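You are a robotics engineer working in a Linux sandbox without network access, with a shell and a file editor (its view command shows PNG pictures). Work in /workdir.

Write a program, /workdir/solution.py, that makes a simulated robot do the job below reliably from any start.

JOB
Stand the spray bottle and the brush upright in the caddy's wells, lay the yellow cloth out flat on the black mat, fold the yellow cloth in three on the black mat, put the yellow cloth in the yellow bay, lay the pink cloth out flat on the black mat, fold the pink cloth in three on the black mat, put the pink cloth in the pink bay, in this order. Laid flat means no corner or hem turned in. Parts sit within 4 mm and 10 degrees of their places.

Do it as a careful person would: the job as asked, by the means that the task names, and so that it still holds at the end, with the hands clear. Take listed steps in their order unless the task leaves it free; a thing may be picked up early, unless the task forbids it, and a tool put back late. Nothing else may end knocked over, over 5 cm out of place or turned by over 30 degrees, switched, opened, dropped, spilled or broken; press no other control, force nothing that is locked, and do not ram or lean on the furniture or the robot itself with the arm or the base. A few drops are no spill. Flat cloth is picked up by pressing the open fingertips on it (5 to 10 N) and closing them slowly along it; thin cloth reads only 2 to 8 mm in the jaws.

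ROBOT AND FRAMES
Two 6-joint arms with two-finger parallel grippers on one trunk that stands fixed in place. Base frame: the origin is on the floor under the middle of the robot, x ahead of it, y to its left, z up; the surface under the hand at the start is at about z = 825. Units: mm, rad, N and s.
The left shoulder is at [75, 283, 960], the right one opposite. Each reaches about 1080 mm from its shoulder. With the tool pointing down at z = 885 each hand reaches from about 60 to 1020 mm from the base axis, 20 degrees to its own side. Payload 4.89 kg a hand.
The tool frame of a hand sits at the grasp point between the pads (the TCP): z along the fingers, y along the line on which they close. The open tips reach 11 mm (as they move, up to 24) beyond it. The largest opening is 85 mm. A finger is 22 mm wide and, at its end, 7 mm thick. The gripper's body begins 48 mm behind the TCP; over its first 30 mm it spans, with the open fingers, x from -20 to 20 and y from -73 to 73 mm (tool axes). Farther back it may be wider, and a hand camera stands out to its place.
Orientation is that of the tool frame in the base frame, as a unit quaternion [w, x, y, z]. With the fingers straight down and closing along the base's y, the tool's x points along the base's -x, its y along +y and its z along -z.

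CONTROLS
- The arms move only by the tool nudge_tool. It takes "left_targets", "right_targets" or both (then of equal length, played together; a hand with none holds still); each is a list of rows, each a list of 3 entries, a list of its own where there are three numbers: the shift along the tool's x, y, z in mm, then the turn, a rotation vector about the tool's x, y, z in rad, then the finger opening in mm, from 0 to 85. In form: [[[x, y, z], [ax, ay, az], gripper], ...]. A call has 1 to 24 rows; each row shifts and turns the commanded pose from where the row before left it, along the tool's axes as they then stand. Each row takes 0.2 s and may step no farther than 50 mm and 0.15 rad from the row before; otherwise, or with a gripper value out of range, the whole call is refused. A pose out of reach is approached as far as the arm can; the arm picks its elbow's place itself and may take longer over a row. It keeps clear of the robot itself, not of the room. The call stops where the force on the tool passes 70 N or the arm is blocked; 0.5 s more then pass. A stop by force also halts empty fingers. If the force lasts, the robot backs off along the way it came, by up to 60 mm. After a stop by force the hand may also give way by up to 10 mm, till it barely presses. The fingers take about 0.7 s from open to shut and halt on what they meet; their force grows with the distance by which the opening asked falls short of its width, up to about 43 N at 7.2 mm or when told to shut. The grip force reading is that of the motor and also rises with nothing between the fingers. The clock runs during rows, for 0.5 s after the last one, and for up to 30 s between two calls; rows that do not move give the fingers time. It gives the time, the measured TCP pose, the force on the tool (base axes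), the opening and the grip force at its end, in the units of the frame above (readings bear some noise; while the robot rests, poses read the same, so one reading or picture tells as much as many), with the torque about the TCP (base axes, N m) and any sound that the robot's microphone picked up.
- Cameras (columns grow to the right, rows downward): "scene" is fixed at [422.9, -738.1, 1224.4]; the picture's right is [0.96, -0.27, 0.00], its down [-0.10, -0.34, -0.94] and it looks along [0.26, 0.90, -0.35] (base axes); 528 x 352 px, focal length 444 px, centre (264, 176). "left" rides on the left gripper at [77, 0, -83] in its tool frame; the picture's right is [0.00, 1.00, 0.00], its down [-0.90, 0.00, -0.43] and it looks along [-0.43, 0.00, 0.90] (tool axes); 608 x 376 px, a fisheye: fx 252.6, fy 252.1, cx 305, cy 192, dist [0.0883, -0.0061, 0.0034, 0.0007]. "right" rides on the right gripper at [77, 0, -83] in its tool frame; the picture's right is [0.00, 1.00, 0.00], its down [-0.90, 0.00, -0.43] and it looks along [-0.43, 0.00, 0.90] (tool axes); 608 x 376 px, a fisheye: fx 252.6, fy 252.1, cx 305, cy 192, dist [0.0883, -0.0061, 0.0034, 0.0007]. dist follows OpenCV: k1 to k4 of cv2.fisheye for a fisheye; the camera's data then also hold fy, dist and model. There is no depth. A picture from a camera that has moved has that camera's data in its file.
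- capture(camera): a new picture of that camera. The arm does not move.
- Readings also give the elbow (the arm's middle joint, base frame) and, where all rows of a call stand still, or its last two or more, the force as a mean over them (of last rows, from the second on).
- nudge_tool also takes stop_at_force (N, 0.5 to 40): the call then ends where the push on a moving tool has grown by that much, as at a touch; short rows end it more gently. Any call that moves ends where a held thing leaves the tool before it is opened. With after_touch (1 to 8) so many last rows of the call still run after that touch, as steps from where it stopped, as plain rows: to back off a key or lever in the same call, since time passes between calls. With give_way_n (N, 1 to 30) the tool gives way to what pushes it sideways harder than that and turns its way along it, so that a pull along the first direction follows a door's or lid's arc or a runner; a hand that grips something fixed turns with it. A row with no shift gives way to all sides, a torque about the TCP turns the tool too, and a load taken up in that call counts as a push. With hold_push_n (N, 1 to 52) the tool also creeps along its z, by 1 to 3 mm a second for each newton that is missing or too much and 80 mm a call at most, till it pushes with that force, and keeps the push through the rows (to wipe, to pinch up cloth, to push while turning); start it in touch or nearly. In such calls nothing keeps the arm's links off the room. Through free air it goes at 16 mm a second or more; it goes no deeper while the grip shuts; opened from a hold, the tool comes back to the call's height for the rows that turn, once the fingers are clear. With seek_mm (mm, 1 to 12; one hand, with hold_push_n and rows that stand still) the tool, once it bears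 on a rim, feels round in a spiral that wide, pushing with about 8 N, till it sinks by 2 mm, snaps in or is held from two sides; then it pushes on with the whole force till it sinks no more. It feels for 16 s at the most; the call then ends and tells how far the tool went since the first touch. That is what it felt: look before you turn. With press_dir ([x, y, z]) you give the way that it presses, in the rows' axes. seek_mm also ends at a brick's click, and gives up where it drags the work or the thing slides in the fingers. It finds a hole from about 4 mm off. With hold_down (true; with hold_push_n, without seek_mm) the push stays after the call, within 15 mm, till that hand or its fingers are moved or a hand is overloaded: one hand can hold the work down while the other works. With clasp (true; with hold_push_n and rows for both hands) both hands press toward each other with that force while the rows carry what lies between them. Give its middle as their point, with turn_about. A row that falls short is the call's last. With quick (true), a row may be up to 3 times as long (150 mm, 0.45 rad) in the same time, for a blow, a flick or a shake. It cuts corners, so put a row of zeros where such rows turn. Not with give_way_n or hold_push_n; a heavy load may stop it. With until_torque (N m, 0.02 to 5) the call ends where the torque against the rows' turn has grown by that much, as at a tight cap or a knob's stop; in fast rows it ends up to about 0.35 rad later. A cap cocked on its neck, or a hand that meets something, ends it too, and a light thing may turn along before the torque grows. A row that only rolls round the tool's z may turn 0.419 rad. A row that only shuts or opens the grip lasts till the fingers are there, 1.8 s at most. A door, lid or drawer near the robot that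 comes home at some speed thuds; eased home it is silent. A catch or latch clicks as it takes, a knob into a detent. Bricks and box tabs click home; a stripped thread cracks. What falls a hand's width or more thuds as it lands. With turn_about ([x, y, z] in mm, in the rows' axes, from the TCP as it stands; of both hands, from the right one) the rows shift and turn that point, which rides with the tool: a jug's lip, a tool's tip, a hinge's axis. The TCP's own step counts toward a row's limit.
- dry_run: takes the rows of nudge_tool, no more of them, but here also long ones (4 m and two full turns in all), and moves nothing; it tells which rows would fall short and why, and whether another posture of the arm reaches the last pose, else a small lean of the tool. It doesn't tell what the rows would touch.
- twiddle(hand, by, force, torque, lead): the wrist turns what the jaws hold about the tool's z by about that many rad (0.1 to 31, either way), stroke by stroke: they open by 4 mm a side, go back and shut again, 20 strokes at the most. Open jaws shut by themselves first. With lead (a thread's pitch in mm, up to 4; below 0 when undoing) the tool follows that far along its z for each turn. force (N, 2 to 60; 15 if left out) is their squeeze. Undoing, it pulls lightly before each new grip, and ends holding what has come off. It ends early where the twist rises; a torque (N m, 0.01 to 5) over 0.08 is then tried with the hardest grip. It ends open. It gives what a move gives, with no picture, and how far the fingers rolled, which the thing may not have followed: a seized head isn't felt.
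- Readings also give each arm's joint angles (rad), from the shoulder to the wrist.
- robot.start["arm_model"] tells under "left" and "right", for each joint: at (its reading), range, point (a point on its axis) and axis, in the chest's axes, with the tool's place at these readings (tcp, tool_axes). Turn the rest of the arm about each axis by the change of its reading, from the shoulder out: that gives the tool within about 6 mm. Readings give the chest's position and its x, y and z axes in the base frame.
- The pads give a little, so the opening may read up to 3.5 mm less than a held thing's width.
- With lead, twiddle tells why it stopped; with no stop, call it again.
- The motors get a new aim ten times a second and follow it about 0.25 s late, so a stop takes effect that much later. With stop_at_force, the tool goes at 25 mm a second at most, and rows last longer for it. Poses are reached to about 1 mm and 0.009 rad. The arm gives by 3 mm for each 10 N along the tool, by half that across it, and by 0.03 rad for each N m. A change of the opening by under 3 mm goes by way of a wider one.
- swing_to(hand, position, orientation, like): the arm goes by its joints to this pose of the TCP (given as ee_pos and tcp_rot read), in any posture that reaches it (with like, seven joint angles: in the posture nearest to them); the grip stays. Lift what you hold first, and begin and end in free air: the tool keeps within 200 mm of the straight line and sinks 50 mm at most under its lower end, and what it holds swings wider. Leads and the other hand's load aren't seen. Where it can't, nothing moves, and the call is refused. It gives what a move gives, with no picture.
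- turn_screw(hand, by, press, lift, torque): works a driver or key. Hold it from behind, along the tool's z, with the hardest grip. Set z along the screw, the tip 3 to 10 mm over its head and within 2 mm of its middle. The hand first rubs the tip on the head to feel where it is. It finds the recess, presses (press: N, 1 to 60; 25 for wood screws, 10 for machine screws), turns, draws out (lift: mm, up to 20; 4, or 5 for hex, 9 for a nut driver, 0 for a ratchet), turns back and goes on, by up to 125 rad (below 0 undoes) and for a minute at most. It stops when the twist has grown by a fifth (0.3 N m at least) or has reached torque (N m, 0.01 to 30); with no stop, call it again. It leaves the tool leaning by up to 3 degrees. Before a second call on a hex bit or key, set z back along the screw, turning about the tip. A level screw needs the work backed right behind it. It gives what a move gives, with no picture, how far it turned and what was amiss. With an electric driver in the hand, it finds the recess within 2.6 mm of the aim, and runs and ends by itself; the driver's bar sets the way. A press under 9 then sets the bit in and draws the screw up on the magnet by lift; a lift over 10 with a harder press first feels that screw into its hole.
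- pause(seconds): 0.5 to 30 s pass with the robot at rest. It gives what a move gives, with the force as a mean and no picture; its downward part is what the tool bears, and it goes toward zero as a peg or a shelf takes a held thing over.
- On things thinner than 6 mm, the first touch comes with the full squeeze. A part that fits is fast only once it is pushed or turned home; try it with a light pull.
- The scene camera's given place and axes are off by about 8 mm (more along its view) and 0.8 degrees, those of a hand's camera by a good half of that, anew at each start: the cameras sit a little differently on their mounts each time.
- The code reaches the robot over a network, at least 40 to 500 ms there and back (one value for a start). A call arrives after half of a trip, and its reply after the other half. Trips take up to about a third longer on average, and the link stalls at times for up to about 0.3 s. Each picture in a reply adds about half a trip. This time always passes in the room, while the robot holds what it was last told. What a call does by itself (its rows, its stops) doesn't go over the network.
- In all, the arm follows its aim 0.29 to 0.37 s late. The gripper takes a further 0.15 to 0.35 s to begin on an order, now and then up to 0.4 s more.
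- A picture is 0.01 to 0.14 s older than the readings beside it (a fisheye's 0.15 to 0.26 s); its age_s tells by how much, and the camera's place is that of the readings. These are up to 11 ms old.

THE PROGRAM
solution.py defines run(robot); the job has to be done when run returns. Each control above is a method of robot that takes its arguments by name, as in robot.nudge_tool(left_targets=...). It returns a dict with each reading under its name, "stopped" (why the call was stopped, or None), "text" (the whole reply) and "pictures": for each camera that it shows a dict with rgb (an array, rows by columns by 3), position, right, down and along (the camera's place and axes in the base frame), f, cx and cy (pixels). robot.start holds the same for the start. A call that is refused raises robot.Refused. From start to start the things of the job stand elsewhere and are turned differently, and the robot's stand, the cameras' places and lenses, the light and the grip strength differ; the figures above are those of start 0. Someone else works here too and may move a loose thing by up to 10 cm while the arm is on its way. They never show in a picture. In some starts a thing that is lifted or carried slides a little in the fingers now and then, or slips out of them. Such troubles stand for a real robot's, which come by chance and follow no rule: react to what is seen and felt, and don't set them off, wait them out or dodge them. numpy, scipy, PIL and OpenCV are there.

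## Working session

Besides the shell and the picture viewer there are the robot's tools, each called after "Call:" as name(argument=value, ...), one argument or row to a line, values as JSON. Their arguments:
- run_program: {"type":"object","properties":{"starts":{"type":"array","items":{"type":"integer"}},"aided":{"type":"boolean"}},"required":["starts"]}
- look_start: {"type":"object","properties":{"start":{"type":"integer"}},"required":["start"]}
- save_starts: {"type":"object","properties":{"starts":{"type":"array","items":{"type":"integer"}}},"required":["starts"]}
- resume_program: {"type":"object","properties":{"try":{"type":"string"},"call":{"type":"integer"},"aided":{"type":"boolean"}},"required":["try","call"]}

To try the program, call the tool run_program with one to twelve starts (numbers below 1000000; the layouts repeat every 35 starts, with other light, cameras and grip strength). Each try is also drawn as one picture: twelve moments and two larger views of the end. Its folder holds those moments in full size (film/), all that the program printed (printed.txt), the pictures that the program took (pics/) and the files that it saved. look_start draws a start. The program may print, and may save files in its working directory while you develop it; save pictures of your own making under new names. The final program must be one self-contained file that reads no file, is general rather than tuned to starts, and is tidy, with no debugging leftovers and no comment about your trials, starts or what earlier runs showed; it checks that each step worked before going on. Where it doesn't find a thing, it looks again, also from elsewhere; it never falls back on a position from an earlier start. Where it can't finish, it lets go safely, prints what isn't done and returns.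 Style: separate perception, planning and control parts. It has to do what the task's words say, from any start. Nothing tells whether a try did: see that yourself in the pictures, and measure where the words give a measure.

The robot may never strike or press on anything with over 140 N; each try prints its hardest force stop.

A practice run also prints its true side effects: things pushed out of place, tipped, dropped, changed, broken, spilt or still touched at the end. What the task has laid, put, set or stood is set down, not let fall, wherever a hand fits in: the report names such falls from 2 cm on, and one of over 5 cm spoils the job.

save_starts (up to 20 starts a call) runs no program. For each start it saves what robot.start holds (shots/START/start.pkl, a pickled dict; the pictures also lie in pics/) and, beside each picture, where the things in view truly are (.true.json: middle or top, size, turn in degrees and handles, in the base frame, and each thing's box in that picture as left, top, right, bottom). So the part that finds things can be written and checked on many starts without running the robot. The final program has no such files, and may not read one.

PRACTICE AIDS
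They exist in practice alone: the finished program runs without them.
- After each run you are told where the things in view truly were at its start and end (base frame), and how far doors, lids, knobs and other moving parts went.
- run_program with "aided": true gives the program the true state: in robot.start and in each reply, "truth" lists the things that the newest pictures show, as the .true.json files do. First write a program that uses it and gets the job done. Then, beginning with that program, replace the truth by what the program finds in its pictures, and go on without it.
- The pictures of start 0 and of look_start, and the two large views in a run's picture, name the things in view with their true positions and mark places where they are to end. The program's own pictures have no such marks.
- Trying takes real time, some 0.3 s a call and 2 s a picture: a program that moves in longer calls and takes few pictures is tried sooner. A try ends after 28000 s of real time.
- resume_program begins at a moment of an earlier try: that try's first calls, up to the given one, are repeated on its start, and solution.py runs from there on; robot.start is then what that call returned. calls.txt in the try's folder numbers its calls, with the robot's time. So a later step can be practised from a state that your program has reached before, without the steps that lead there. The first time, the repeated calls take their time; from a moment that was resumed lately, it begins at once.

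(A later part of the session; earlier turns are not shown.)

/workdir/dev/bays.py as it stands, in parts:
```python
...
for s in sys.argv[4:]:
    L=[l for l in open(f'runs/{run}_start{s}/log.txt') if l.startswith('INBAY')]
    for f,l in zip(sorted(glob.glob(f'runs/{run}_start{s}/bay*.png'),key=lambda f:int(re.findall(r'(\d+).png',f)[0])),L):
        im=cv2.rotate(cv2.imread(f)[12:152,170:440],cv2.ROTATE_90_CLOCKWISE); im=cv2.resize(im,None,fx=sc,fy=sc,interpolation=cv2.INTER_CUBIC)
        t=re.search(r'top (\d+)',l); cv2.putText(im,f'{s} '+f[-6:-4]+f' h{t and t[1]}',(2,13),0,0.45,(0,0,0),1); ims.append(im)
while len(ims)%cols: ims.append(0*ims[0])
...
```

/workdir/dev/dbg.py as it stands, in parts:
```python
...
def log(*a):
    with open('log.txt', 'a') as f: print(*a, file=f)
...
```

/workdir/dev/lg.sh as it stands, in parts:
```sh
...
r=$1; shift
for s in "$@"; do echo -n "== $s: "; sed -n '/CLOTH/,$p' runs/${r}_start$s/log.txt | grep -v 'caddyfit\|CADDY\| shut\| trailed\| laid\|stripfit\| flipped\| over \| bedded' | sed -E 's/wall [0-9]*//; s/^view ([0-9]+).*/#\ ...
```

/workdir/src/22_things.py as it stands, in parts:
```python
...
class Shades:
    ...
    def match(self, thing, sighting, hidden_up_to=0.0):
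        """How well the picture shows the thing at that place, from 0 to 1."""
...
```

```bash
cd /workdir && for s in 1126 1137; do echo == $s; grep -v 'caddyfit\|spot\|wellfit' runs/019_start$s/log.txt | head -60 | cut -c1-250; cat runs/019_start$s/printed.txt | head; done
```

```text
== 1126
CAL [540.86, 41.26, 827.0] , -44.976 , [[2.76706, 0.85236, -2.97572, -0.01168, 0.00045, -0.00403], [-2.07929, -0.23697, -9.05432, -0.00419, 0.0058, 0.0103]] # 0.0742047244379142
cal t 21.0 wall 56
CADDY [ 773.7 -152.7  829. ] -44.94
   inwell spray bottle [0. 0.] 0.0
PICK spray bottle [648.4 224.6 825. ] [  0.  10. -40.]
   near [648.4 225.1 825. ] 0.77
   near [648.7 225.1 825. ] 0.81
 shut t 53.8 l w33.4 wall 117
   ahead -0.2 [648.7 225.1 825. ]
 carried t 59.5 l w33.4 wall 128
   miss [ 0.3 -0.4  0.1]
   lowered [0.2 0.2 3.3] [ 0.  -0.3  1.3] stopped in row 20 (left hand): the force on the tool changed by as much as was asked; the commanded pose now lies on the row's line, as far along as the tool got
   sunk [0.2 0.2 3.3] [0.5 0.  0.3]
CADDY [ 774.  -153.2  829. ] -45.01
   inwell spray bottle [1.  0.5] 0.56
DONE spray bottle t 77.4 wall 165
CADDY [ 773.9 -152.9  829. ] -45.01
   inwell brush [0. 0.] 0.0
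PICK brush [602.9 288.2 825. ] [-30. 100. 100.]
   near [602.9 287.7 825. ] 0.73
   near [603.  288.3 825. ] 0.88
 shut t 104.4 l w15.8 wall 228
   ahead 1.5 [602.8 288.  825. ]
 carried t 111.9 l w15.8 wall 251
   miss [ 0.4 -0.4  0.8]
   lowered [-0.4 -0.4 30.3] [ 1.4 -1.4  1.9] stopped in row 8 (left hand): the force on the tool changed by as much as was asked; the commanded pose now lies on the row's line, as far along as the tool got
   pushed {} [-0.3 -0.4 30. ] [ 1.4 -3.4  4. ]
  !! SHORT stopped in row 4 (left hand): it sank and bears again, or is held from two sides; the commanded pose is now the measured one ('left', array([ 715., -304.,  894.]), 100, array([ 716.  , -305.67,  880.95]), 100) 0]]
stopped in row 4 (left hand): it sank and bears again, or is held from two sides; the commanded pose is now the measured one
   pushed {'seek_mm': 4.0} [ 0.8 -1.7 16. ] [0.3 0.3 0.8]
   sunk [ 1.1 -1.7 15.4] [ 0.4 -0.6  0.2]
 carried t 135.0 l w16.0 wall 320
   miss [-0.8  1.3 -0.1]
   lowered [-0.1  0.  22.4] [ 0.6  0.1 -0.6] stopped in row 5 (left hand): the force on the tool changed by as much as was asked; the commanded pose now lies on the row's line, as far along as the tool got
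CADDY [754.7 -30.4 829. ] -98.45
   inwell brush [0. 0.] 0.0
PICK brush [569.5  40.7 827. ] [-30. -10. -10.]
   near [569.   40.2 827. ] 0.73
   near [570.1  39.7 827. ] 0.89
CADDY [754.9 -30.6 829. ] -98.44
   inwell brush [14. 18.] 0.58
PICK brush [602.7 -69.8 829. ] [-30. -10. -10.]
  !! GAP 2 t 177.9
  !! SHORT None ('left', array([564., -63., 967.]), -10, array([547.28, -66.52, 967.  ]), -10) .0001, 0.0, 1.0]]
   near [602.7 -69.8 829. ] 0.0
CADDY [754.1 -30.1 829. ] -98.4
   inwell brush [15. 18.] 0.57
PICK brush [602.3 -69.6 829. ] [-30. -10. -10.]
  !! GAP 6 t 187.9
   near [602.3 -69.6 829. ] 0.0
CADDY [754.6 -30.5 829. ] -98.44
   inwell brush [14.  18.5] 0.6
PICK brush [602.5 -70.  829. ] [-30. -10. -10.]
  !! GAP 3 t 198.6
   near [602.5 -70.  829. ] 0.0
CADDY [754.5 -30.3 829. ] -98.42
   inwell brush [14.5 18.5] 0.57
PICK brush [602.3 -69.7 829. ] [-30. -10. -10.]
  !! GAP 3 t 209.3
   near [602.3 -69.7 829. ] 0.0
== 1137
CAL [541.02, 41.69, 827.0] , -45.045 , [[1.53343, 0.54457, -7.67918, -0.00793, -0.00503, -0.00573], [-0.54566, 4.37422, 7.03138, -0.00942, 0.00835, 0.00989]] # 0.1108951763221673
cal t 19.1 wall 50
CADDY [ 773.9 -151.9  829. ] -44.99
   inwell spray bottle [0. 0.] 0.0
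PICK spray bottle [598.2 263.4 825. ] [  0. -40. -40.]
   near [598.7 264.4 825. ] 0.74
   near [598.8 265.1 825. ] 0.71
 shut t 50.8 l w33.9 wall 124
   ahead -0.6 [598.9 264.9 825. ]
 carried t 55.9 l w33.9 wall 134
   miss [0.6 0.6 0.9]
   lowered [ 0.1 -0.2 -0.5] [-0.7  0.  -0.1] stopped in row 22 (left hand): the force on the tool changed by as much as was asked; the commanded pose now lies on the row's line, as far along as the tool got
CADDY [ 774.  -151.8  829. ] -45.03
   inwell spray bottle [1.5 0. ] 0.59
DONE spray bottle t 71.0 wall 163
CADDY [ 774.1 -152.   829. ] -45.05
   inwell brush [0. 0.] 0.0
PICK brush [716.7 350.7 825. ] [-30. 100. 100.]
   near [716.7 351.2 825. ] 0.65
   near [715.7 351.2 825. ] 0.85
 shut t 97.0 l w15.6 wall 231
   ahead 1.9 [716.  351.2 825. ]
  !! SHORT stopped in row 24 (left hand): the held thing left the tool; the commanded pose is now the measured one ('left', array([ 715., -159.,  931.]), 100, array([ 715.04, -156.67,  930.48]), 100) 0]]
heard: thud, thud
stopped in row 24 (left hand): the held thing left the tool; the commanded pose is now the measured one
 carried t 103.7 l w0.0 wall 247
CADDY [ 774.1 -151.6  829. ] -45.04
   inwell brush [0. 0.] 0.0
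HANDY brush [ 626. -213.  836.] [-0.1  -0.99  0.  ]
   near [ 631.5 -226.   836.5] 0.01
CADDY [ 773.9 -152.1  829. ] -45.02
   inwell brush [0. 0.] 0.0
HANDY brush [ 626. -216.  836.] [-0.11 -0.99  0.  ]
   near [ 628.9 -228.2  836.5] 0.02
CADDY [ 773.6 -152.1  829. ] -45.09
   inwell brush [0. 0.] 0.0
HANDY brush [ 627. -213.  836.] [-0.15 -0.99  0.  ]
   near [ 628.2 -227.9  836.5] 0.01
CADDY [ 773.8 -151.9  829. ] -45.05
   inwell brush [0. 0.] 0.0
HANDY brush [ 626. -216.  836.] [-0.13 -0.99  0.  ]
   near [ 628.1 -227.3  836.5] 0.04
CADDY [ 774.2 -152.   829. ] -45.03
   inwell brush [0. 0.] 0.0
HANDY brush [ 626. -213.  836.] [-0.11 -0.99  0.  ]
   near [ 631.5 -225.1  836.5] 0.02
CADDY [ 774. -152.  829.] -45.03
   inwell brush [0. 0.] 0.0
HANDY brush [ 626. -215.  836.] [-0.13 -0.99  0.  ]
   near [ 628.2 -227.   836.5] 0.05
FAILED the brush could not be stood in its well
end t 309.3 wall 700
```

View /workdir/runs/019_start1126/film.png

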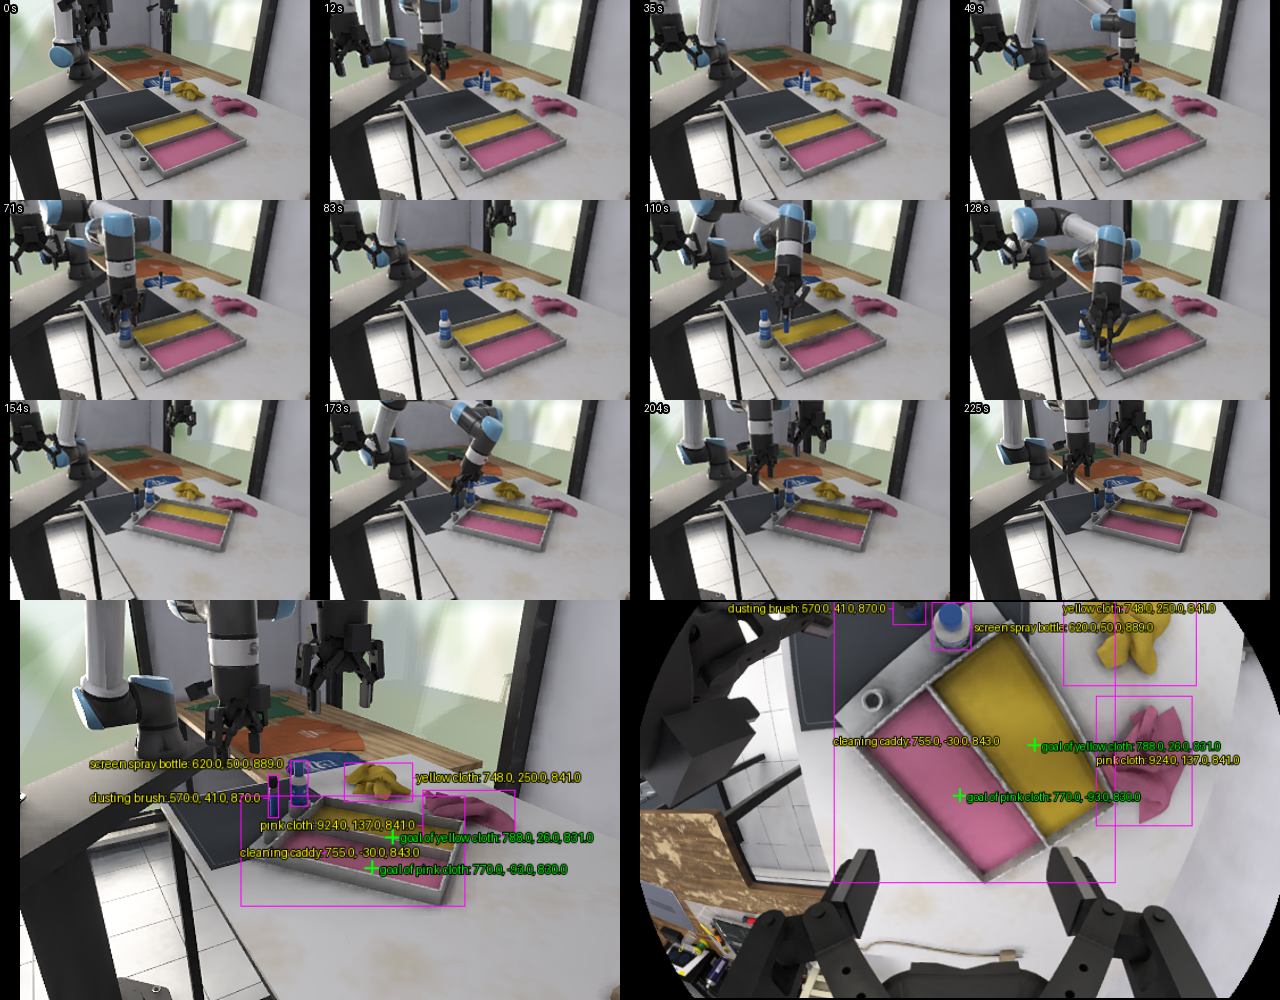

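```bash
cd /workdir && sed -n 38,56p runs/019_start1137/calls.txt | cut -c1-400; echo; grep -h -B2 -A3 'left the tool' runs/01[5-9]_start*/calls.txt | cut -c1-250 | head -60; grep -l 'left the tool' runs/01[0-9]_start*/log.txt; grep spot runs/019_start1126/log.txt | head
```

```text
38 93.6 s capture
39 97.0 s nudge_tool
40 103.7 s nudge_tool
41 107.0 s nudge_tool
42 108.0 s nudge_tool
43 111.9 s nudge_tool
44 111.9 s capture
45 117.0 s nudge_tool
46 117.2 s capture
47 121.2 s nudge_tool
48 121.2 s capture
49 123.7 s nudge_tool
50 123.7 s capture
51 126.5 s nudge_tool
52 126.6 s capture
53 131.3 s nudge_tool
54 131.3 s capture
55 136.0 s nudge_tool
56 136.0 s capture

runs/010_start7/log.txt
runs/013_start147/log.txt
runs/013_start42/log.txt
runs/014_start112/log.txt
runs/014_start147/log.txt
runs/014_start182/log.txt
runs/014_start322/log.txt
runs/014_start357/log.txt
runs/014_start42/log.txt
runs/014_start7/log.txt
runs/014_start77/log.txt
runs/015_start147/log.txt
runs/015_start77/log.txt
runs/017_start1052/log.txt
runs/017_start1055/log.txt
runs/017_start1061/log.txt
runs/017_start1066/log.txt
runs/017_start1073/log.txt
runs/017_start1078/log.txt
runs/018_start1093/log.txt
runs/018_start1095/log.txt
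runs/018_start1119/log.txt
runs/019_start1121/log.txt
runs/019_start1123/log.txt
runs/019_start1137/log.txt
   spot spray bottle (array([648.4, 224.6, 825. ]), array([0., 0., 1.]), np.float32(0.67))
   spot brush (array([602.8, 289.2, 825. ]), array([0., 0., 1.]), np.float32(0.55))
   spot spray bottle (array([614.9, 318.9, 825. ]), array([0., 0., 1.]), np.float32(0.1))
   spot brush (array([602.9, 288.2, 825. ]), array([0., 0., 1.]), np.float32(0.58))
   spot spray bottle (array([667.5,  38. , 844. ]), array([-0.99, -0.16,  0.  ]), np.float32(0.38))
   spot brush (array([569.5,  40.7, 827. ]), array([0., 0., 1.]), np.float32(0.62))
```

```bash
cd /workdir && grep -h 'left the tool' runs/01[0-9]_start*/log.txt | grep SHORT | cut -c1-260; awk '$1>96 && $1<105' runs/019_start1137/follow.txt | cut -c1-160; awk '$1>104 && $1<140' runs/019_start1126/follow.txt | cut -c1-160
```

```text
  !! SHORT stopped in row 2 (right hand): the held thing left the tool; the commanded pose is now the measured one ('left', array([713., 183., 889.]), -68, array([711.9, 182.4, 869.5]), -68) ('right', array([590.,  43., 891.]), -32, array([590.5,  42.9, 871.7]
  !! SHORT stopped in row 16 (right hand): the held thing left the tool; the commanded pose is now the measured one ('left', array([576., 131., 857.]), 97, array([575.5, 129.9, 859.6]), 94) ('right', array([498.,  -6., 857.]), 7, array([497.7,  -6.2, 859.6]), 
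  !! SHORT stopped in row 9 (right hand): the held thing left the tool; the commanded pose is now the measured one ('left', array([ 709.,   62., 1112.]), 0, array([ 683.8,   35.9, 1111.5]), 0) ('right', array([ 521., -126., 1112.]), 90, array([ 546.7, -100. , 
  !! SHORT stopped in row 16 (right hand): the held thing left the tool; the commanded pose is now the measured one ('left', array([406.,  35., 896.]), 0, array([404.25,  31.75, 977.  ]), 0) 0]]
  !! SHORT stopped in row 10 (left hand): the held thing left the tool; the commanded pose is now the measured one ('left', array([ 507.,   -8., 1187.]), -45, array([ 517.07,    2.22, 1146.6 ]), -39)  [0.0001, -0.0001, 1.0]]
  !! SHORT stopped in row 14 (left hand): the held thing left the tool; the commanded pose is now the measured one ('left', array([ 506.,   -7., 1187.]), -45, array([ 551.65,   65.01, 1062.1 ]), 28) 001, 1.0]]
  !! SHORT stopped in row 15 (right hand): the held thing left the tool; the commanded pose is now the measured one ('left', array([ 414.,   21., 1087.]), 0, array([ 439.65,   39.65, 1074.6 ]), -5) ('right', array([ 521.,  -86., 1087.]), -90, array([ 551.93,  
  !! SHORT stopped in row 2 (right hand): the held thing left the tool; the commanded pose is now the measured one ('left', array([538., 172., 845.]), 0, array([ 398.26,   36.41, 1087.1 ]), 0) ('right', array([672.,  38., 845.]), 90, array([ 536.33, -102.2 , 1
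  !! SHORT stopped in row 13 (left hand): the held thing left the tool; the commanded pose is now the measured one ('left', array([ 406.,   28., 1087.]), 0, array([ 462.88,   50.39, 1075.4 ]), -18) ('right', array([ 528.,  -94., 1087.]), 90, array([ 530.01, -1
  !! SHORT stopped in row 10 (left hand): the held thing left the tool; the commanded pose is now the measured one ('left', array([ 404.,   30., 1087.]), 0, array([ 499.19,   61.35, 1055.  ]), -34) ('right', array([ 529.,  -95., 1087.]), 90, array([ 542.63, -1
  !! SHORT stopped in row 1 (left hand): the held thing left the tool; the commanded pose is now the measured one ('left', array([707., 222., 848.]), -45, array([ 503.84,   -7.73, 1185.7 ]), -45) 001, 1.0]]
  !! SHORT stopped in row 12 (left hand): the held thing left the tool; the commanded pose is now the measured one ('left', array([ 505.,   -7., 1187.]), -45, array([ 537.59,   38.93, 1041.8 ]), 52) 001, 1.0]]
  !! SHORT stopped in row 2 (right hand): the held thing left the tool; the commanded pose is now the measured one ('right', array([569., 152., 841.]), 100, array([570.06, 151.09, 839.4 ]), 100) 0]]
  !! SHORT stopped in row 6 (right hand): the held thing left the tool; the commanded pose is now the measured one ('left', array([ 700.,   57., 1087.]), 0, array([ 678.43,   35.52, 1087.79]), 0) ('right', array([ 525., -117., 1087.]), 90, array([ 547.16,  -94
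  !! SHORT stopped in row 13 (left hand): the held thing left the tool; the commanded pose is now the measured one ('left', array([ 506.,   -8., 1187.]), -45, array([ 556.6 ,   67.55, 1086.6 ]), 1) , [0.0008, 0.0004, 1.0]]
  !! SHORT stopped in row 14 (left hand): the held thing left the tool; the commanded pose is now the measured one ('right', array([534., -95., 896.]), 90, array([530.57, -95.7 , 988.7 ]), 90) 0]]
  !! SHORT stopped in row 3 (left hand): the held thing left the tool; the commanded pose is now the measured one ('left', array([519., 170., 830.]), -45, array([519.72, 169.94, 830.3 ]), -45) ('right', array([413.,  64., 830.]), -45, array([412.41,  63.54, 83
  !! SHORT stopped in row 11 (right hand): the held thing left the tool; the commanded pose is now the measured one ('left', array([ 657.,   13., 1087.]), -135, array([ 602.09,   57.35, 1066.5 ]), -113) ('right', array([ 570.,  -74., 1087.]), -45, array([ 561.
  !! SHORT stopped in row 2 (right hand): the held thing left the tool; the commanded pose is now the measured one ('left', array([585., 134., 847.]), -131, array([585.14, 133.18, 842.47]), -131) ('right', array([456., -18., 847.]), 49, array([456.51, -19.13, 
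  !! SHORT stopped in row 3 (right hand): the held thing left the tool; the commanded pose is now the measured one ('left', array([582., 160., 847.]), -132, array([582.19, 160.28, 841.59]), -132) ('right', array([447.,  19., 847.]), 48, array([447.26,  18.28, 
  !! SHORT stopped in row 2 (left hand): the held thing left the tool; the commanded pose is now the measured one ('left', array([608., 151., 841.]), -132, array([608.49, 150.73, 837.9 ]), -132) ('right', array([497., -11., 841.]), -47, array([497.43, -10.5 , 
  !! SHORT stopped in row 3 (left hand): the held thing left the tool; the commanded pose is now the measured one ('left', array([548., 139., 830.]), -45, array([548.26, 138.51, 830.8 ]), -45) ('right', array([708., -20., 830.]), -45, array([708.84, -21.22, 83
  !! SHORT stopped in row 3 (right hand): the held thing left the tool; the commanded pose is now the measured one ('left', array([443., 107., 830.]), -45, array([443.66, 106.21, 831.7 ]), -45) ('right', array([601., -55., 830.]), -45, array([601.37, -55.64, 8
  !! SHORT stopped in row 2 (right hand): the held thing left the tool; the commanded pose is now the measured one ('left', array([609., 117., 841.]), 51, array([607.23, 118.22, 839.7 ]), 51) ('right', array([464., -42., 841.]), 47, array([462.78, -41.86, 840.
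  !! SHORT stopped in row 8 (left hand): the held thing left the tool; the commanded pose is now the measured one ('left', array([ 699., -215.,  923.]), 80, array([704.95, 156.97, 923.66]), 80)  [-0.0001, 0.0002, 1.0]]
  !! SHORT stopped in row 2 (right hand): the held thing left the tool; the commanded pose is now the measured one ('left', array([626., 184., 841.]), -139, array([626.38, 184.14, 836.5 ]), -139) ('right', array([465.,  53., 841.]), 41, array([464.99,  51.88, 
  !! SHORT stopped in row 2 (right hand): the held thing left the tool; the commanded pose is now the measured one ('left', array([590., 144., 841.]), -131, array([590.78, 144.34, 839.5 ]), -131) ('right', array([456., -14., 841.]), 49, array([454.86, -15.62, 
  !! SHORT stopped in row 5 (left hand): the held thing left the tool; the commanded pose is now the measured one ('left', array([688.,  58., 836.]), -135, array([614.69, 132.99, 859.7 ]), -135) ('right', array([539., -91., 836.]), 45, array([464.2 , -15.54, 8
  !! SHORT stopped in row 24 (left hand): the held thing left the tool; the commanded pose is now the measured one ('left', array([ 715., -159.,  931.]), 100, array([ 715.4 , -159.63,  934.92]), 100) 0]]
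  !! SHORT stopped in row 10 (right hand): the held thing left the tool; the commanded pose is now the measured one ('left', array([669.,  62., 831.]), 43, array([674.06,  56.66, 829.2 ]), 43) ('right', array([513., -80., 829.]), 40, array([517.83, -84.42, 829
  !! SHORT stopped in row 3 (right hand): the held thing left the tool; the commanded pose is now the measured one ('left', array([414.,  64., 830.]), -45, array([412.86,  63.82, 832.3 ]), -45) ('right', array([562., -82., 830.]), -45, array([561.65, -81.97, 8
  !! SHORT stopped in row 24 (left hand): the held thing left the tool; the commanded pose is now the measured one ('left', array([ 715., -159.,  931.]), 100, array([ 715.04, -156.67,  930.48]), 100) 0]]
97.0 left err [ 0.   0.4 -0.4] askew 0.006 laststep 0 F [0.7 0.2 0.1] {} False
103.7 left err [-0.4  1.9 -0.5] askew 0.003 laststep 24 F [ 0.9 -0.4  0.1] {} True
104.4 left err [-0.1  0.   0. ] askew 0.003 laststep 0 F [-0.1  0.1  0.3] {} False
110.3 left err [-1.6 -0.6 -0.9] askew 0.003 laststep 25 F [-0.2  0.   0.1] {} False
111.9 left err [ 0.7 -1.   0.7] askew 0.003 laststep 25 F [ 0.6 -0.1  0.1] {} False
113.7 left err [ 0.4 -0.4  0.8] askew 0.003 laststep 0 F [ 0.2 -0.4 -0.3] {} False
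116.2 left err [-0.4 -0.4 35.3] askew 0.003 laststep 2 F [ 1.4 -1.4  1.9] {'stop_at_force': 3.0} True
120.0 left err [ 0.   0.1 -0.3] askew 0.010 laststep 0 F [ 1.4 -3.4  4. ] {'hold_push_n': 5.0, 'press_dir': [-0.49999999999999994, 1.6483501523166665e-17, 0.866
125.9 left err [  1.2  -1.4 -12.9] askew 0.017 laststep 0 F [0.3 0.3 0.8] {'seek_mm': 4.0, 'hold_push_n': 5.0, 'press_dir': [-0.49999999999999994, 1.64835015231
127.5 left err [ 0.3  0.  18.4] askew 0.017 laststep 2 F [ 0.4 -0.6  0.2] {'stop_at_force': 6.0} True
133.6 left err [ 2.1 -0.6  4.1] askew 0.018 laststep 16 F [-0.1 -0.2  0.9] {} False
135.0 left err [-0.2 -1.2 -0. ] askew 0.021 laststep 16 F [ 0.   0.2 -0.6] {} False
137.4 left err [-0.8  1.3 -0.1] askew 0.019 laststep 0 F [-0.4  0.   0.3] {} False
139.3 left err [-0.1  0.  27.4] askew 0.015 laststep 2 F [ 0.6  0.1 -0.6] {'stop_at_force': 3.0} True
```

```bash
cd /workdir && ls runs/019_start1126/pics | grep png | head -24 | tr '\n' ' '; python3 - <<'E'
import cv2, numpy as np, glob
fs=sorted(glob.glob('runs/019_start1126/pics/*_left.png'))
print(fs[:12])
ims=[cv2.imread(fs[k]) for k in (5,8)]
cv2.imwrite('/tmp/a.png',np.hstack(ims))
E
```

```text
000_left.png 000_right.png 000_scene.png 003_left.png 006_left.png 008_right.png 011_right.png 014_right.png 016_left.png 020_left.png 024_left.png 037_right.png 039_right.png 042_left.png 045_left.png 049_left.png 070_right.png 073_left.png 075_left.png 079_left.png 084_right.png 087_left.png 089_right.png 092_left.png ['runs/019_start1126/pics/000_left.png', 'runs/019_start1126/pics/003_left.png', 'runs/019_start1126/pics/006_left.png', 'runs/019_start1126/pics/016_left.png', 'runs/019_start1126/pics/020_left.png', 'runs/019_start1126/pics/024_left.png', 'runs/019_start1126/pics/042_left.png', 'runs/019_start1126/pics/045_left.png',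 'runs/019_start1126/pics/049_left.png', 'runs/019_start1126/pics/073_left.png', 'runs/019_start1126/pics/075_left.png', 'runs/019_start1126/pics/079_left.png']
```

View /tmp/a.png

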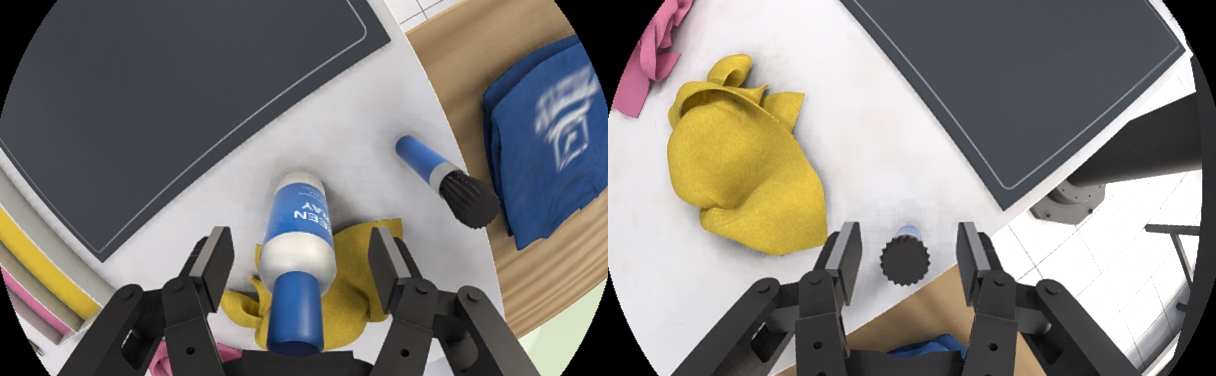

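```bash
cd /workdir && grep -H 'CLOTH\|PLAIN\|FOLDED\|INBAY\|AGAIN\|FAILED\|^FLAT' runs/019_start*/log.txt | grep -v 'INBAY None TRUE \[-[23]' | sed 's/runs.019_start//; s/.log.txt//; s/array//g; s/np.float64//; s/ \+/ /g; s/wall.*//' | sed -E 's/(top [0-9]+).*/\1/; s/(True|False) TRUE \[[^]]*\]//' | awk -F: '{if ($2 ~ /CLOTH/) printf "\n%s %s: ", $1, $2; else printf "%s; ", $2}'
```

```text
1120 CLOTH yellow 2.0: FLAT True t 261.5 ; PLAIN [28.4 -4.4] [170. 246.] -3.3 3.5  top 18; FOLDED [25.9 -4.4] [170. 247.] -3.5 3.3  top 14; PLAIN [-16.2 -2.8] [ 81. 252.] -4.7 4.3  top 21; FOLDED [-14.2 -2.6] [ 81. 251.] -5.0 6.8  top 22; INBAY (([ 2.9, -6.6]), ([ 81., 247.]), (0.1)) TRUE [ 5.4 -2.2 8. ] top 30; INBAY (([ 0.9, -4.2]), ([ 86., 247.]), (-0.4)) TRUE [ 3.7 -0.5 6. ] top 31; 
1120 CLOTH pink 0.7: FLAT True t 502.4 ; PLAIN [37.4 10.9] [170. 248.] -0.0 10.1  top 18; FOLDED [33.5 8.9] [169. 248.] -1.1 11.4  top 16; PLAIN [-8.4 8.4] [ 84. 253.] -0.6 3.6  top 25; FOLDED [-6.6 8.5] [ 85. 252.] -0.6 4.5  top 17; INBAY (([ 8. , -4.8]), ([ 77., 247.]), (-0.5)) TRUE [ 8.1 -8.9 8. ] top 31; INBAY (([ 5.8, -3.2]), ([ 83., 246.]), (-2.3)) TRUE [ 6. -6.3 7. ] top 25; 
1121 CLOTH yellow 0.7: FLAT True t 404.3 ; PLAIN [36. -2.1] [166. 248.] -2.6 5.8  top 18; FOLDED [34.6 -2.4] [167. 248.] -3.5 3.8  top 14; PLAIN [-5.8 -1.4] [ 81. 253.] -4.4 2.9  top 20; FOLDED [-3.4 1.1] [ 81. 252.] -4.2 3.8  top 16; INBAY (([-1.1, -1.9]), ([ 83., 251.]), (-0.2)) TRUE [-1.2 -2.2 5. ] top 26; INBAY (([-2. , -1.4]), ([ 85., 250.]), (0.2)) TRUE [-1.7 -1.4 4. ] top 23; 
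1123 CLOTH yellow 0.7: FLAT True t 395.2 ; PLAIN [30.9 -2.9] [169. 247.] -0.8 3.1  top 18; FOLDED [28.7 -2.5] [168. 248.] -0.2 4.0  top 14; PLAIN [-13. -0.5] [ 80. 254.] -0.4 3.1  top 21; FOLDED [-12.2 -0.1] [ 80. 252.] 0.7 3.8  top 18; INBAY (([ 2.6, -1.6]), ([ 98., 265.]), (-0.7)) TRUE [-253.1 -54.5 2. ] top 16; INBAY (([ 3.8, -1.6]), ([ 78., 249.]), (2.6)) TRUE [ 1. -3.5 5. ] top 24; INBAY (([ 0.1, -1.1]), ([ 84., 248.]), (1.8)) TRUE [ 0.4 -2.5 4. ] top 24; 
1123 CLOTH pink 2.0: FLAT True t 729.1 ; PLAIN [42.6 -3.5] [157. 248.] -1.7 7.2  top 18; FOLDED [36.6 -4. ] [155. 248.] -2.7 2.9  top 18; PLAIN [ 3.7 -0.5] [ 85. 253.] -2.6 4.8  top 20; FOLDED [11.2 -3. ] [ 87. 253.] -2.5 6.3  top 18; INBAY (([5.5, 3. ]), ([ 78., 251.]), (0.5)) TRUE [7. 1.1 6. ] top 21; INBAY (([9. , 2.3]), ([ 68., 251.]), (0.6)) TRUE [4.9 0.7 6. ] top 20; FAILED the brush could not be stood in its well; 
1129 CLOTH yellow 0.7: FLAT True t 327.6 ; PLAIN [ 42.1 -13.5] [168. 248.] 2.5 5.0  top 21; FOLDED [ 40.9 -12.5] [167. 248.] 3.0 3.2  top 15; PLAIN [ -1.3 -14. ] [ 80. 254.] 3.7 3.3  top 23; FOLDED [ 0.2 -14.7] [ 81. 253.] 4.2 4.5  top 17; INBAY (([-1.9, 1.2]), ([ 89., 256.]), (2.6)) TRUE [0.4 1.9 9. ] top 33; 
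1129 CLOTH pink 2.0: FLAT True t 645.1 ; PLAIN [43.5 3.9] [167. 246.] -0.7 11.8  top 24; FOLDED [44. 4.7] [157. 247.] -1.4 8.4  top 16; PLAIN [2.9 7.4] [ 90. 253.] -1.0 12.4  top 26; FOLDED [-1.6 6.9] [ 91. 252.] 1.6 9.5  top 23; INBAY (([ 0.8, -0.2]), ([101., 270.]), (-0.2)) TRUE [-362.4 -46.9 2. ] top 21; INBAY (([ 9.4, -5.3]), ([ 81., 252.]), (0.7)) TRUE [ 6.4 -3.2 7. ] top 32; INBAY (([ 7.4, -3.3]), ([ 78., 252.]), (-1.0)) TRUE [ 5.3 -1.8 6. ] top 34; 
1131 CLOTH yellow 2.0: FLAT True t 240.0 ; PLAIN [33.3 15. ] [167. 246.] -1.4 13.1  top 23; FOLDED [31.9 15.6] [164. 248.] -2.7 11.4  top 18; PLAIN [-9.9 19.8] [ 78. 253.] -5.3 7.7  top 26; FOLDED [-8.2 22.6] [ 80. 255.] -3.8 5.4  top 22; INBAY (([-1.5, -2.5]), ([ 77., 253.]), (0.7)) TRUE [ 0.7 -3.8 7. ] top 23; INBAY (([-3.3, -2.8]), ([ 77., 252.]), (0.8)) TRUE [-0.2 -4.4 5. ] top 24; 
1131 CLOTH pink 0.7: FLAT True t 503.8 ; PLAIN [35.4 -5.6] [169. 248.] -0.3 5.3  top 23; FOLDED [33.9 -5.6] [169. 249.] -0.4 4.6  top 15; PLAIN [-14.3 -1.8] [ 85. 252.] 3.3 9.5  top 25; FOLDED [-13.3 -1.7] [ 87. 250.] 2.7 5.8  top 22; AGAIN [-4.1 -2.3] [ 88. 252.] 2.9 7.7  top 24; AGAIN [5.7 4. ] [ 82. 254.] 2.2 9.8  top 31; AGAIN [8.6 4.8] [ 86. 249.] 5.8 8.2  top 26; 
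1133 CLOTH yellow 0.7: FLAT True t 240.1 ; PLAIN [41.3 6.2] [166. 248.] -4.3 4.5  top 20; FOLDED [39.1 5.4] [166. 248.] -4.7 3.6  top 12; PLAIN [-0.3 10. ] [ 84. 253.] -4.7 3.8  top 23; FOLDED [2. 9.1] [ 84. 251.] -5.0 6.0  top 16; INBAY (([-2.2, -0.2]), ([ 95., 271.]), (-0.1)) TRUE [-241.3 -43.3 2. ] top 14; INBAY (([-0.8, 0.9]), ([ 79., 247.]), (-1.2)) TRUE [-2.9 1.6 6. ] top 19; INBAY (([-0.6, 0.6]), ([ 81., 248.]), (-0.7)) TRUE [-1.9 0.8 5. ] top 17; 
1133 CLOTH pink 2.0: FLAT True t 565.5 ; PLAIN [43.1 5.9] [169. 248.] -2.4 4.4  top 20; FOLDED [39.6 6.7] [168. 248.] -2.0 4.7  top 17; PLAIN [-2.5 9.4] [ 84. 251.] -1.1 5.0  top 25; FOLDED [-3. 10.1] [ 83. 250.] -1.2 7.5  top 20; FAILED the brush could not be stood in its well; 
1140 CLOTH yellow 2.0: FLAT True t 238.6 ; PLAIN [36.6 17.1] [168. 245.] 5.6 4.5  top 18; FOLDED [33.7 16.9] [168. 246.] 5.9 4.5  top 14; PLAIN [-8.3 13.5] [ 80. 251.] 5.8 4.3  top 18; FOLDED [-10.9 13.4] [ 82. 251.] 7.4 5.0  top 17; INBAY (([0.7, 2. ]), ([ 91., 269.]), (0.2)) TRUE [-251.4 -39.3 2. ] top 15; INBAY (([ 3.2, -1.6]), ([ 77., 254.]), (-0.7)) TRUE [ 4.2 -3.1 6. ] top 31; INBAY (([ 1.2, -0.8]), ([ 78., 254.]), (-0.6)) TRUE [ 3.2 -2.9 6. ] top 30; 
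1140 CLOTH pink 0.7: FLAT True t 475.3 ; PLAIN [45. 3.8] [166. 248.] 3.0 4.0  top 18; FOLDED [43.2 4.3] [167. 248.] 3.5 3.5  top 15; PLAIN [4.5 1.1] [ 81. 250.] 3.8 3.8  top 20; FOLDED [7.6 1.4] [ 80. 249.] 3.4 5.7  top 18; INBAY (([2.9, 2.5]), ([ 79., 251.]), (1.3)) TRUE [4.2 0.5 8. ] top 34; INBAY (([1.3, 1.6]), ([ 80., 250.]), (0.3)) TRUE [2.7 0.4 6. ] top 35; 
1142 CLOTH yellow 2.0: FLAT True t 243.8 ; PLAIN [38. -4.9] [169. 248.] 0.8 3.3  top 18; FOLDED [35. -6.] [168. 248.] 0.9 2.3  top 14; PLAIN [-5.9 -7. ] [ 82. 252.] 0.7 3.8  top 19; FOLDED [-2.7 -7.7] [ 82. 252.] 0.8 4.0  top 17; INBAY (([1.3, 0.2]), ([ 81., 253.]), (-0.5)) TRUE [-2.8 -0.5 6. ] top 27; INBAY (([2.6, 0.1]), ([ 79., 250.]), (-1.3)) TRUE [-2.8 -0.2 4. ] top 19; 
1142 CLOTH pink 0.7: FLAT True t 574.9 ; PLAIN [48.1 0.8] [167. 248.] 2.1 6.6  top 28; FOLDED [45.4 1.4] [166. 249.] 2.3 4.8  top 15; PLAIN [7.8 0.3] [ 89. 254.] 2.0 6.0  top 22; FOLDED [10.3 0.5] [ 91. 252.] 1.8 4.8  top 18; INBAY (([-1.9, -0.1]), ([ 97., 271.]), (-0.3)) TRUE [-355.4 -52.3 2. ] top 16; INBAY (([ 5.1, -0.7]), ([ 75., 248.]), (-2.2)) TRUE [ 0.6 -1.6 5. ] top 21; 
1148 CLOTH yellow 0.7: FLAT True t 430.6 ; PLAIN [39.4 5.1] [168. 249.] 4.3 5.0  top 17; FOLDED [37. 3.5] [168. 249.] 4.3 5.8  top 11; PLAIN [-5.7 4.1] [ 81. 255.] 5.1 2.7  top 24; FOLDED [-1.5 2.8] [ 82. 253.] 4.5 3.2  top 17; INBAY (([6.2, 1.1]), ([ 87., 254.]), (-0.8)) TRUE [ 5.1 -1.7 8. ] top 37; INBAY (([4.1, 1.8]), ([ 88., 252.]), (-1.3)) TRUE [ 4.1 -0.5 7. ] top 30; 
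1152 CLOTH yellow 0.7: FLAT True t 370.3 ; PLAIN [28.4 -9.5] [169. 250.] -3.6 5.6  top 17; FOLDED [25. -9.5] [168. 250.] -3.6 5.3  top 12; PLAIN [-15. -7.9] [ 81. 253.] -2.8 4.0  top 20; FOLDED [-13.1 -7.4] [ 82. 252.] -3.1 4.9  top 17; INBAY (([-1.6, -2.6]), ([ 88., 264.]), (-0.6)) TRUE [-256.1 -59.4 2. ] top 15; INBAY (([ 7.3, -1.8]), ([ 83., 252.]), (-0.2)) TRUE [ 7.9 -1. 7. ] top 35; INBAY (([ 4.2, -1.9]), ([ 85., 251.]), (0.2)) TRUE [ 6. -0.8 7. ] top 34; 
1152 CLOTH pink 2.0: FLAT True t 652.3 ; PLAIN [26.3 6.2] [170. 248.] 2.4 2.7  top 21; FOLDED [23.7 6.6] [169. 248.] 2.5 2.7  top 15; PLAIN [-18.9 4.5] [ 81. 253.] 3.1 4.2  top 20; FOLDED [-17.3 4.8] [ 81. 253.] 3.1 4.4  top 17; INBAY (([1.5, 1. ]), ([ 99., 254.]), (-3.2)) TRUE [13.3 1.2 6. ] top 32; INBAY (([-0.8, -0.6]), ([ 86., 251.]), (0.5)) TRUE [0.5 0.5 6. ] top 31; 
```

```bash
cd /workdir && cat > dev/after.py <<'E'
import sys,re,cv2,numpy as np
# after.py run tag size cols starts... : top views taken just before each log line with the tag, centred on the cloth
run,tag,sz,cols=sys.argv[1],sys.argv[2],int(sys.argv[3]),int(sys.argv[4]); ims=[]
import os; W=float(os.environ.get('W',200))
for s in sys.argv[5:]:
    k=0
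    for l in open(f'runs/{run}_start{s}/log.txt'):
        if l.startswith('view'): k=int(l.split()[1])
        if re.match(tag,l):
            im=cv2.imread(f'runs/{run}_start{s}/top_{k:02d}.jpg'); n=im.shape[0]
            m=(im[...,0]>200)&(im[...,1]>200)&(im[...,2]<130); ys,xs=np.nonzero(m); c=((xs.min()+xs.max())/2,(ys.min()+ys.max())/2) if len(xs) else (n/2,n/2)
            im=cv2.getRectSubPix(im,(int(2*W),580),c); im=cv2.resize(im,None,fx=sz/im.shape[0],fy=sz/im.shape[0],interpolation=cv2.INTER_AREA)
            t=re.search(r'top (\d+)',l); cv2.putText(im,f'{s}:{k}{l[0]} h{t and t[1]}',(2,11),0,0.4,(255,255,255),1); ims.append(im)
while len(ims)%cols: ims.append(0*ims[0])
cv2.imwrite('/tmp/a.png',np.vstack([np.hstack(ims[k:k+cols]) for k in range(0,len(ims),cols)]))
E
python3 dev/after.py 019 'PLAIN|FOLDED' 230 8 1120 1121 1123 1129 1131
```

```text
(no output)
```

View /tmp/a.png

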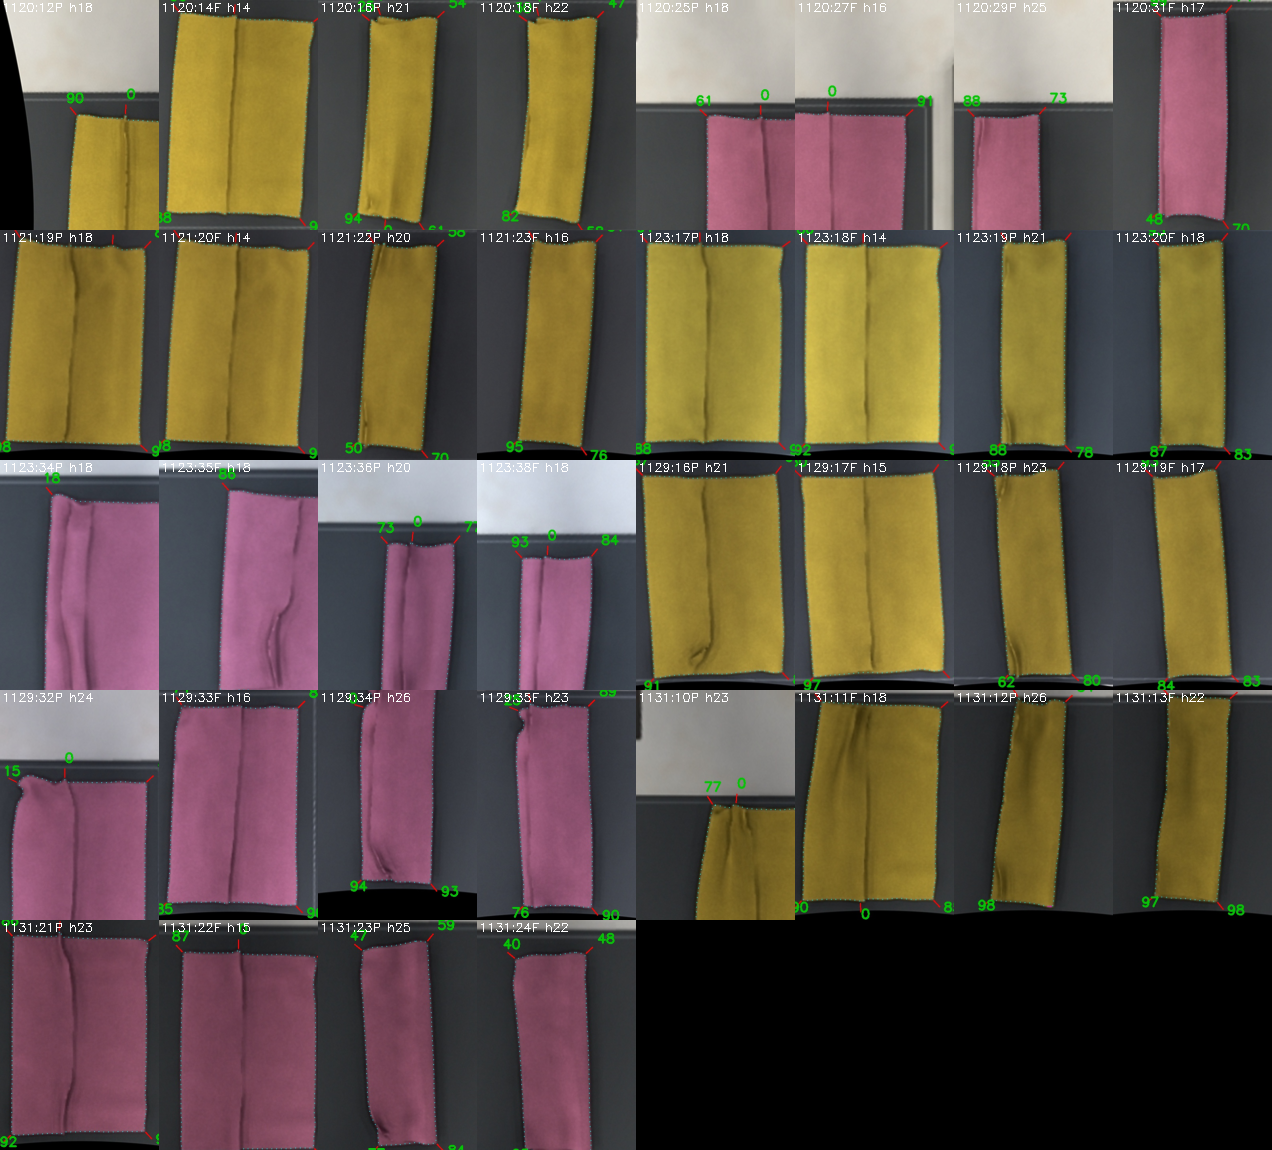

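```bash
cd /workdir && cat > dev/bays.py <<'E'
import sys,cv2,glob,re,numpy as np
run,sc,cols=sys.argv[1],float(sys.argv[2]),int(sys.argv[3]); ims=[]
for s in sys.argv[4:]:
    L=[l for l in open(f'runs/{run}_start{s}/log.txt') if l.startswith('INBAY')]
    for f,l in zip(sorted(glob.glob(f'runs/{run}_start{s}/bay*.png'),key=lambda f:int(re.findall(r'(\d+).png',f)[0])),L):
        if re.search(r'TRUE \[-[23]\d\d',l): continue
        im=cv2.rotate(cv2.imread(f)[12:152,160:450],cv2.ROTATE_90_CLOCKWISE); im=cv2.resize(im,None,fx=sc,fy=sc,interpolation=cv2.INTER_CUBIC)
        t=re.search(r'top (\d+)',l); cv2.putText(im,f'{s} '+f[-6:-4]+f' h{t and t[1]}',(2,13),0,0.45,(0,0,0),1); ims.append(im)
while len(ims)%cols: ims.append(0*ims[0])
cv2.imwrite('/tmp/a.png',np.vstack([np.hstack(ims[k:k+cols]) for k in range(0,len(ims),cols)]))
E
python3 dev/bays.py 019 1.0 10 1120 1121 1123 1129 1131 1133 1140 1142 1148 1152; grep -h -A12 '^STRIP' runs/019_start1133/log.txt runs/019_start1131/log.txt | tail -62 | grep -v 'caddyfit\|CADDY\|view' | cut -c1-200
```

```text
STRIP
 shut t 352.2 l w7.4 r w12.9 wall 1027
 pinched t 353.6 l w7.4 r w12.3 wall 1042
 over t 358.4 l w7.4 r w12.1 wall 1076
 bedded t 364.5 l w7.4 r w12.1 wall 1115
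   stripfit [ -0.78   0.85  78.74 246.78  -2.05] 0.99 0.9444444444444444
INBAY (array([-0.8,  0.9]), array([ 79., 247.]), np.float64(-1.2)) TRUE [-2.9  1.6  6. ] top 19 -42,-121,1 34,-120,1 35,125,1 -38,124,1
NUDGE Strip(centre=array([-2.85,  1.63]), size=None, angle=np.float64(-0.020493876292957514))
   stripfit [ -0.58   0.59  80.5  247.72  -1.21] 0.99 0.7708333333333334
--
STRIP
 shut t 679.0 l w11.6 r w11.6 wall 2256
 pinched t 680.4 l w11.3 r w11.6 wall 2263
 over t 686.1 l w11.7 r w11.6 wall 2296
 bedded t 692.2 l w11.7 r w11.6 wall 2334
   stripfit [  4.46  -5.12  73.27 240.98   1.78] 0.59 0.3888888888888889
INBAY None TRUE [-38.2 -10.1  11. ] top 32 -75,-136,19 20,-125,4 10,116,3 -103,109,8
DONE pink t 702.6 wall 2380
end t 702.6 wall 2380
--
STRIP
 shut t 327.2 l w3.1 r w3.4 wall 997
 pinched t 329.3 l w2.7 r w3.0 wall 1010
 over t 333.8 l w2.7 r w3.0 wall 1040
 bedded t 339.7 l w2.7 r w3.0 wall 1082
   stripfit [ -1.52  -2.55  77.1  253.11   1.3 ] 0.99 0.8611111111111112
INBAY (array([-1.5, -2.5]), array([ 77., 253.]), np.float64(0.7)) TRUE [ 0.7 -3.8  7. ] top 23 -40,-122,3 37,-124,1 43,113,3 -35,123,19
NUDGE Strip(centre=array([ 0.72, -3.81]), size=None, angle=np.float64(0.01296968080538198))
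   stripfit [ -3.34  -2.76  76.68 252.48   1.4 ] 1.0 0.8958333333333334
--
STRIP
 shut t 590.6 l w3.6 r w5.8 wall 2009
 pinched t 592.5 l w2.3 r w2.0 wall 2022
AGAIN [-4.1 -2.3] [ 88. 252.] 2.9 7.7 True TRUE [-1.2 -2.4  5. ] top 24 -42,-118,15 39,-123,17 27,122,8 -48,117,2
STRIP
 shut t 620.8 l w3.6 r w2.5 wall 2141
 pinched t 622.0 l w3.6 r w2.1 wall 2152
AGAIN [5.7 4. ] [ 82. 254.] 2.2 9.8 True TRUE [ 5.8 -1.   7. ] top 31 -23,-125,1 46,-121,15 29,126,7 -34,114,25
STRIP
 shut t 644.4 l w4.1 r w4.8 wall 2251
 pinched t 646.2 l w4.1 r w1.9 wall 2261
AGAIN [8.6 4.8] [ 86. 249.] 5.8 8.2 True TRUE [9.4 1.2 6. ] top 26 -17,-118,26 54,-114,10 32,128,8 -39,114,15
DONE pink t 659.0 wall 2333
end t 659.0 wall 2333
```

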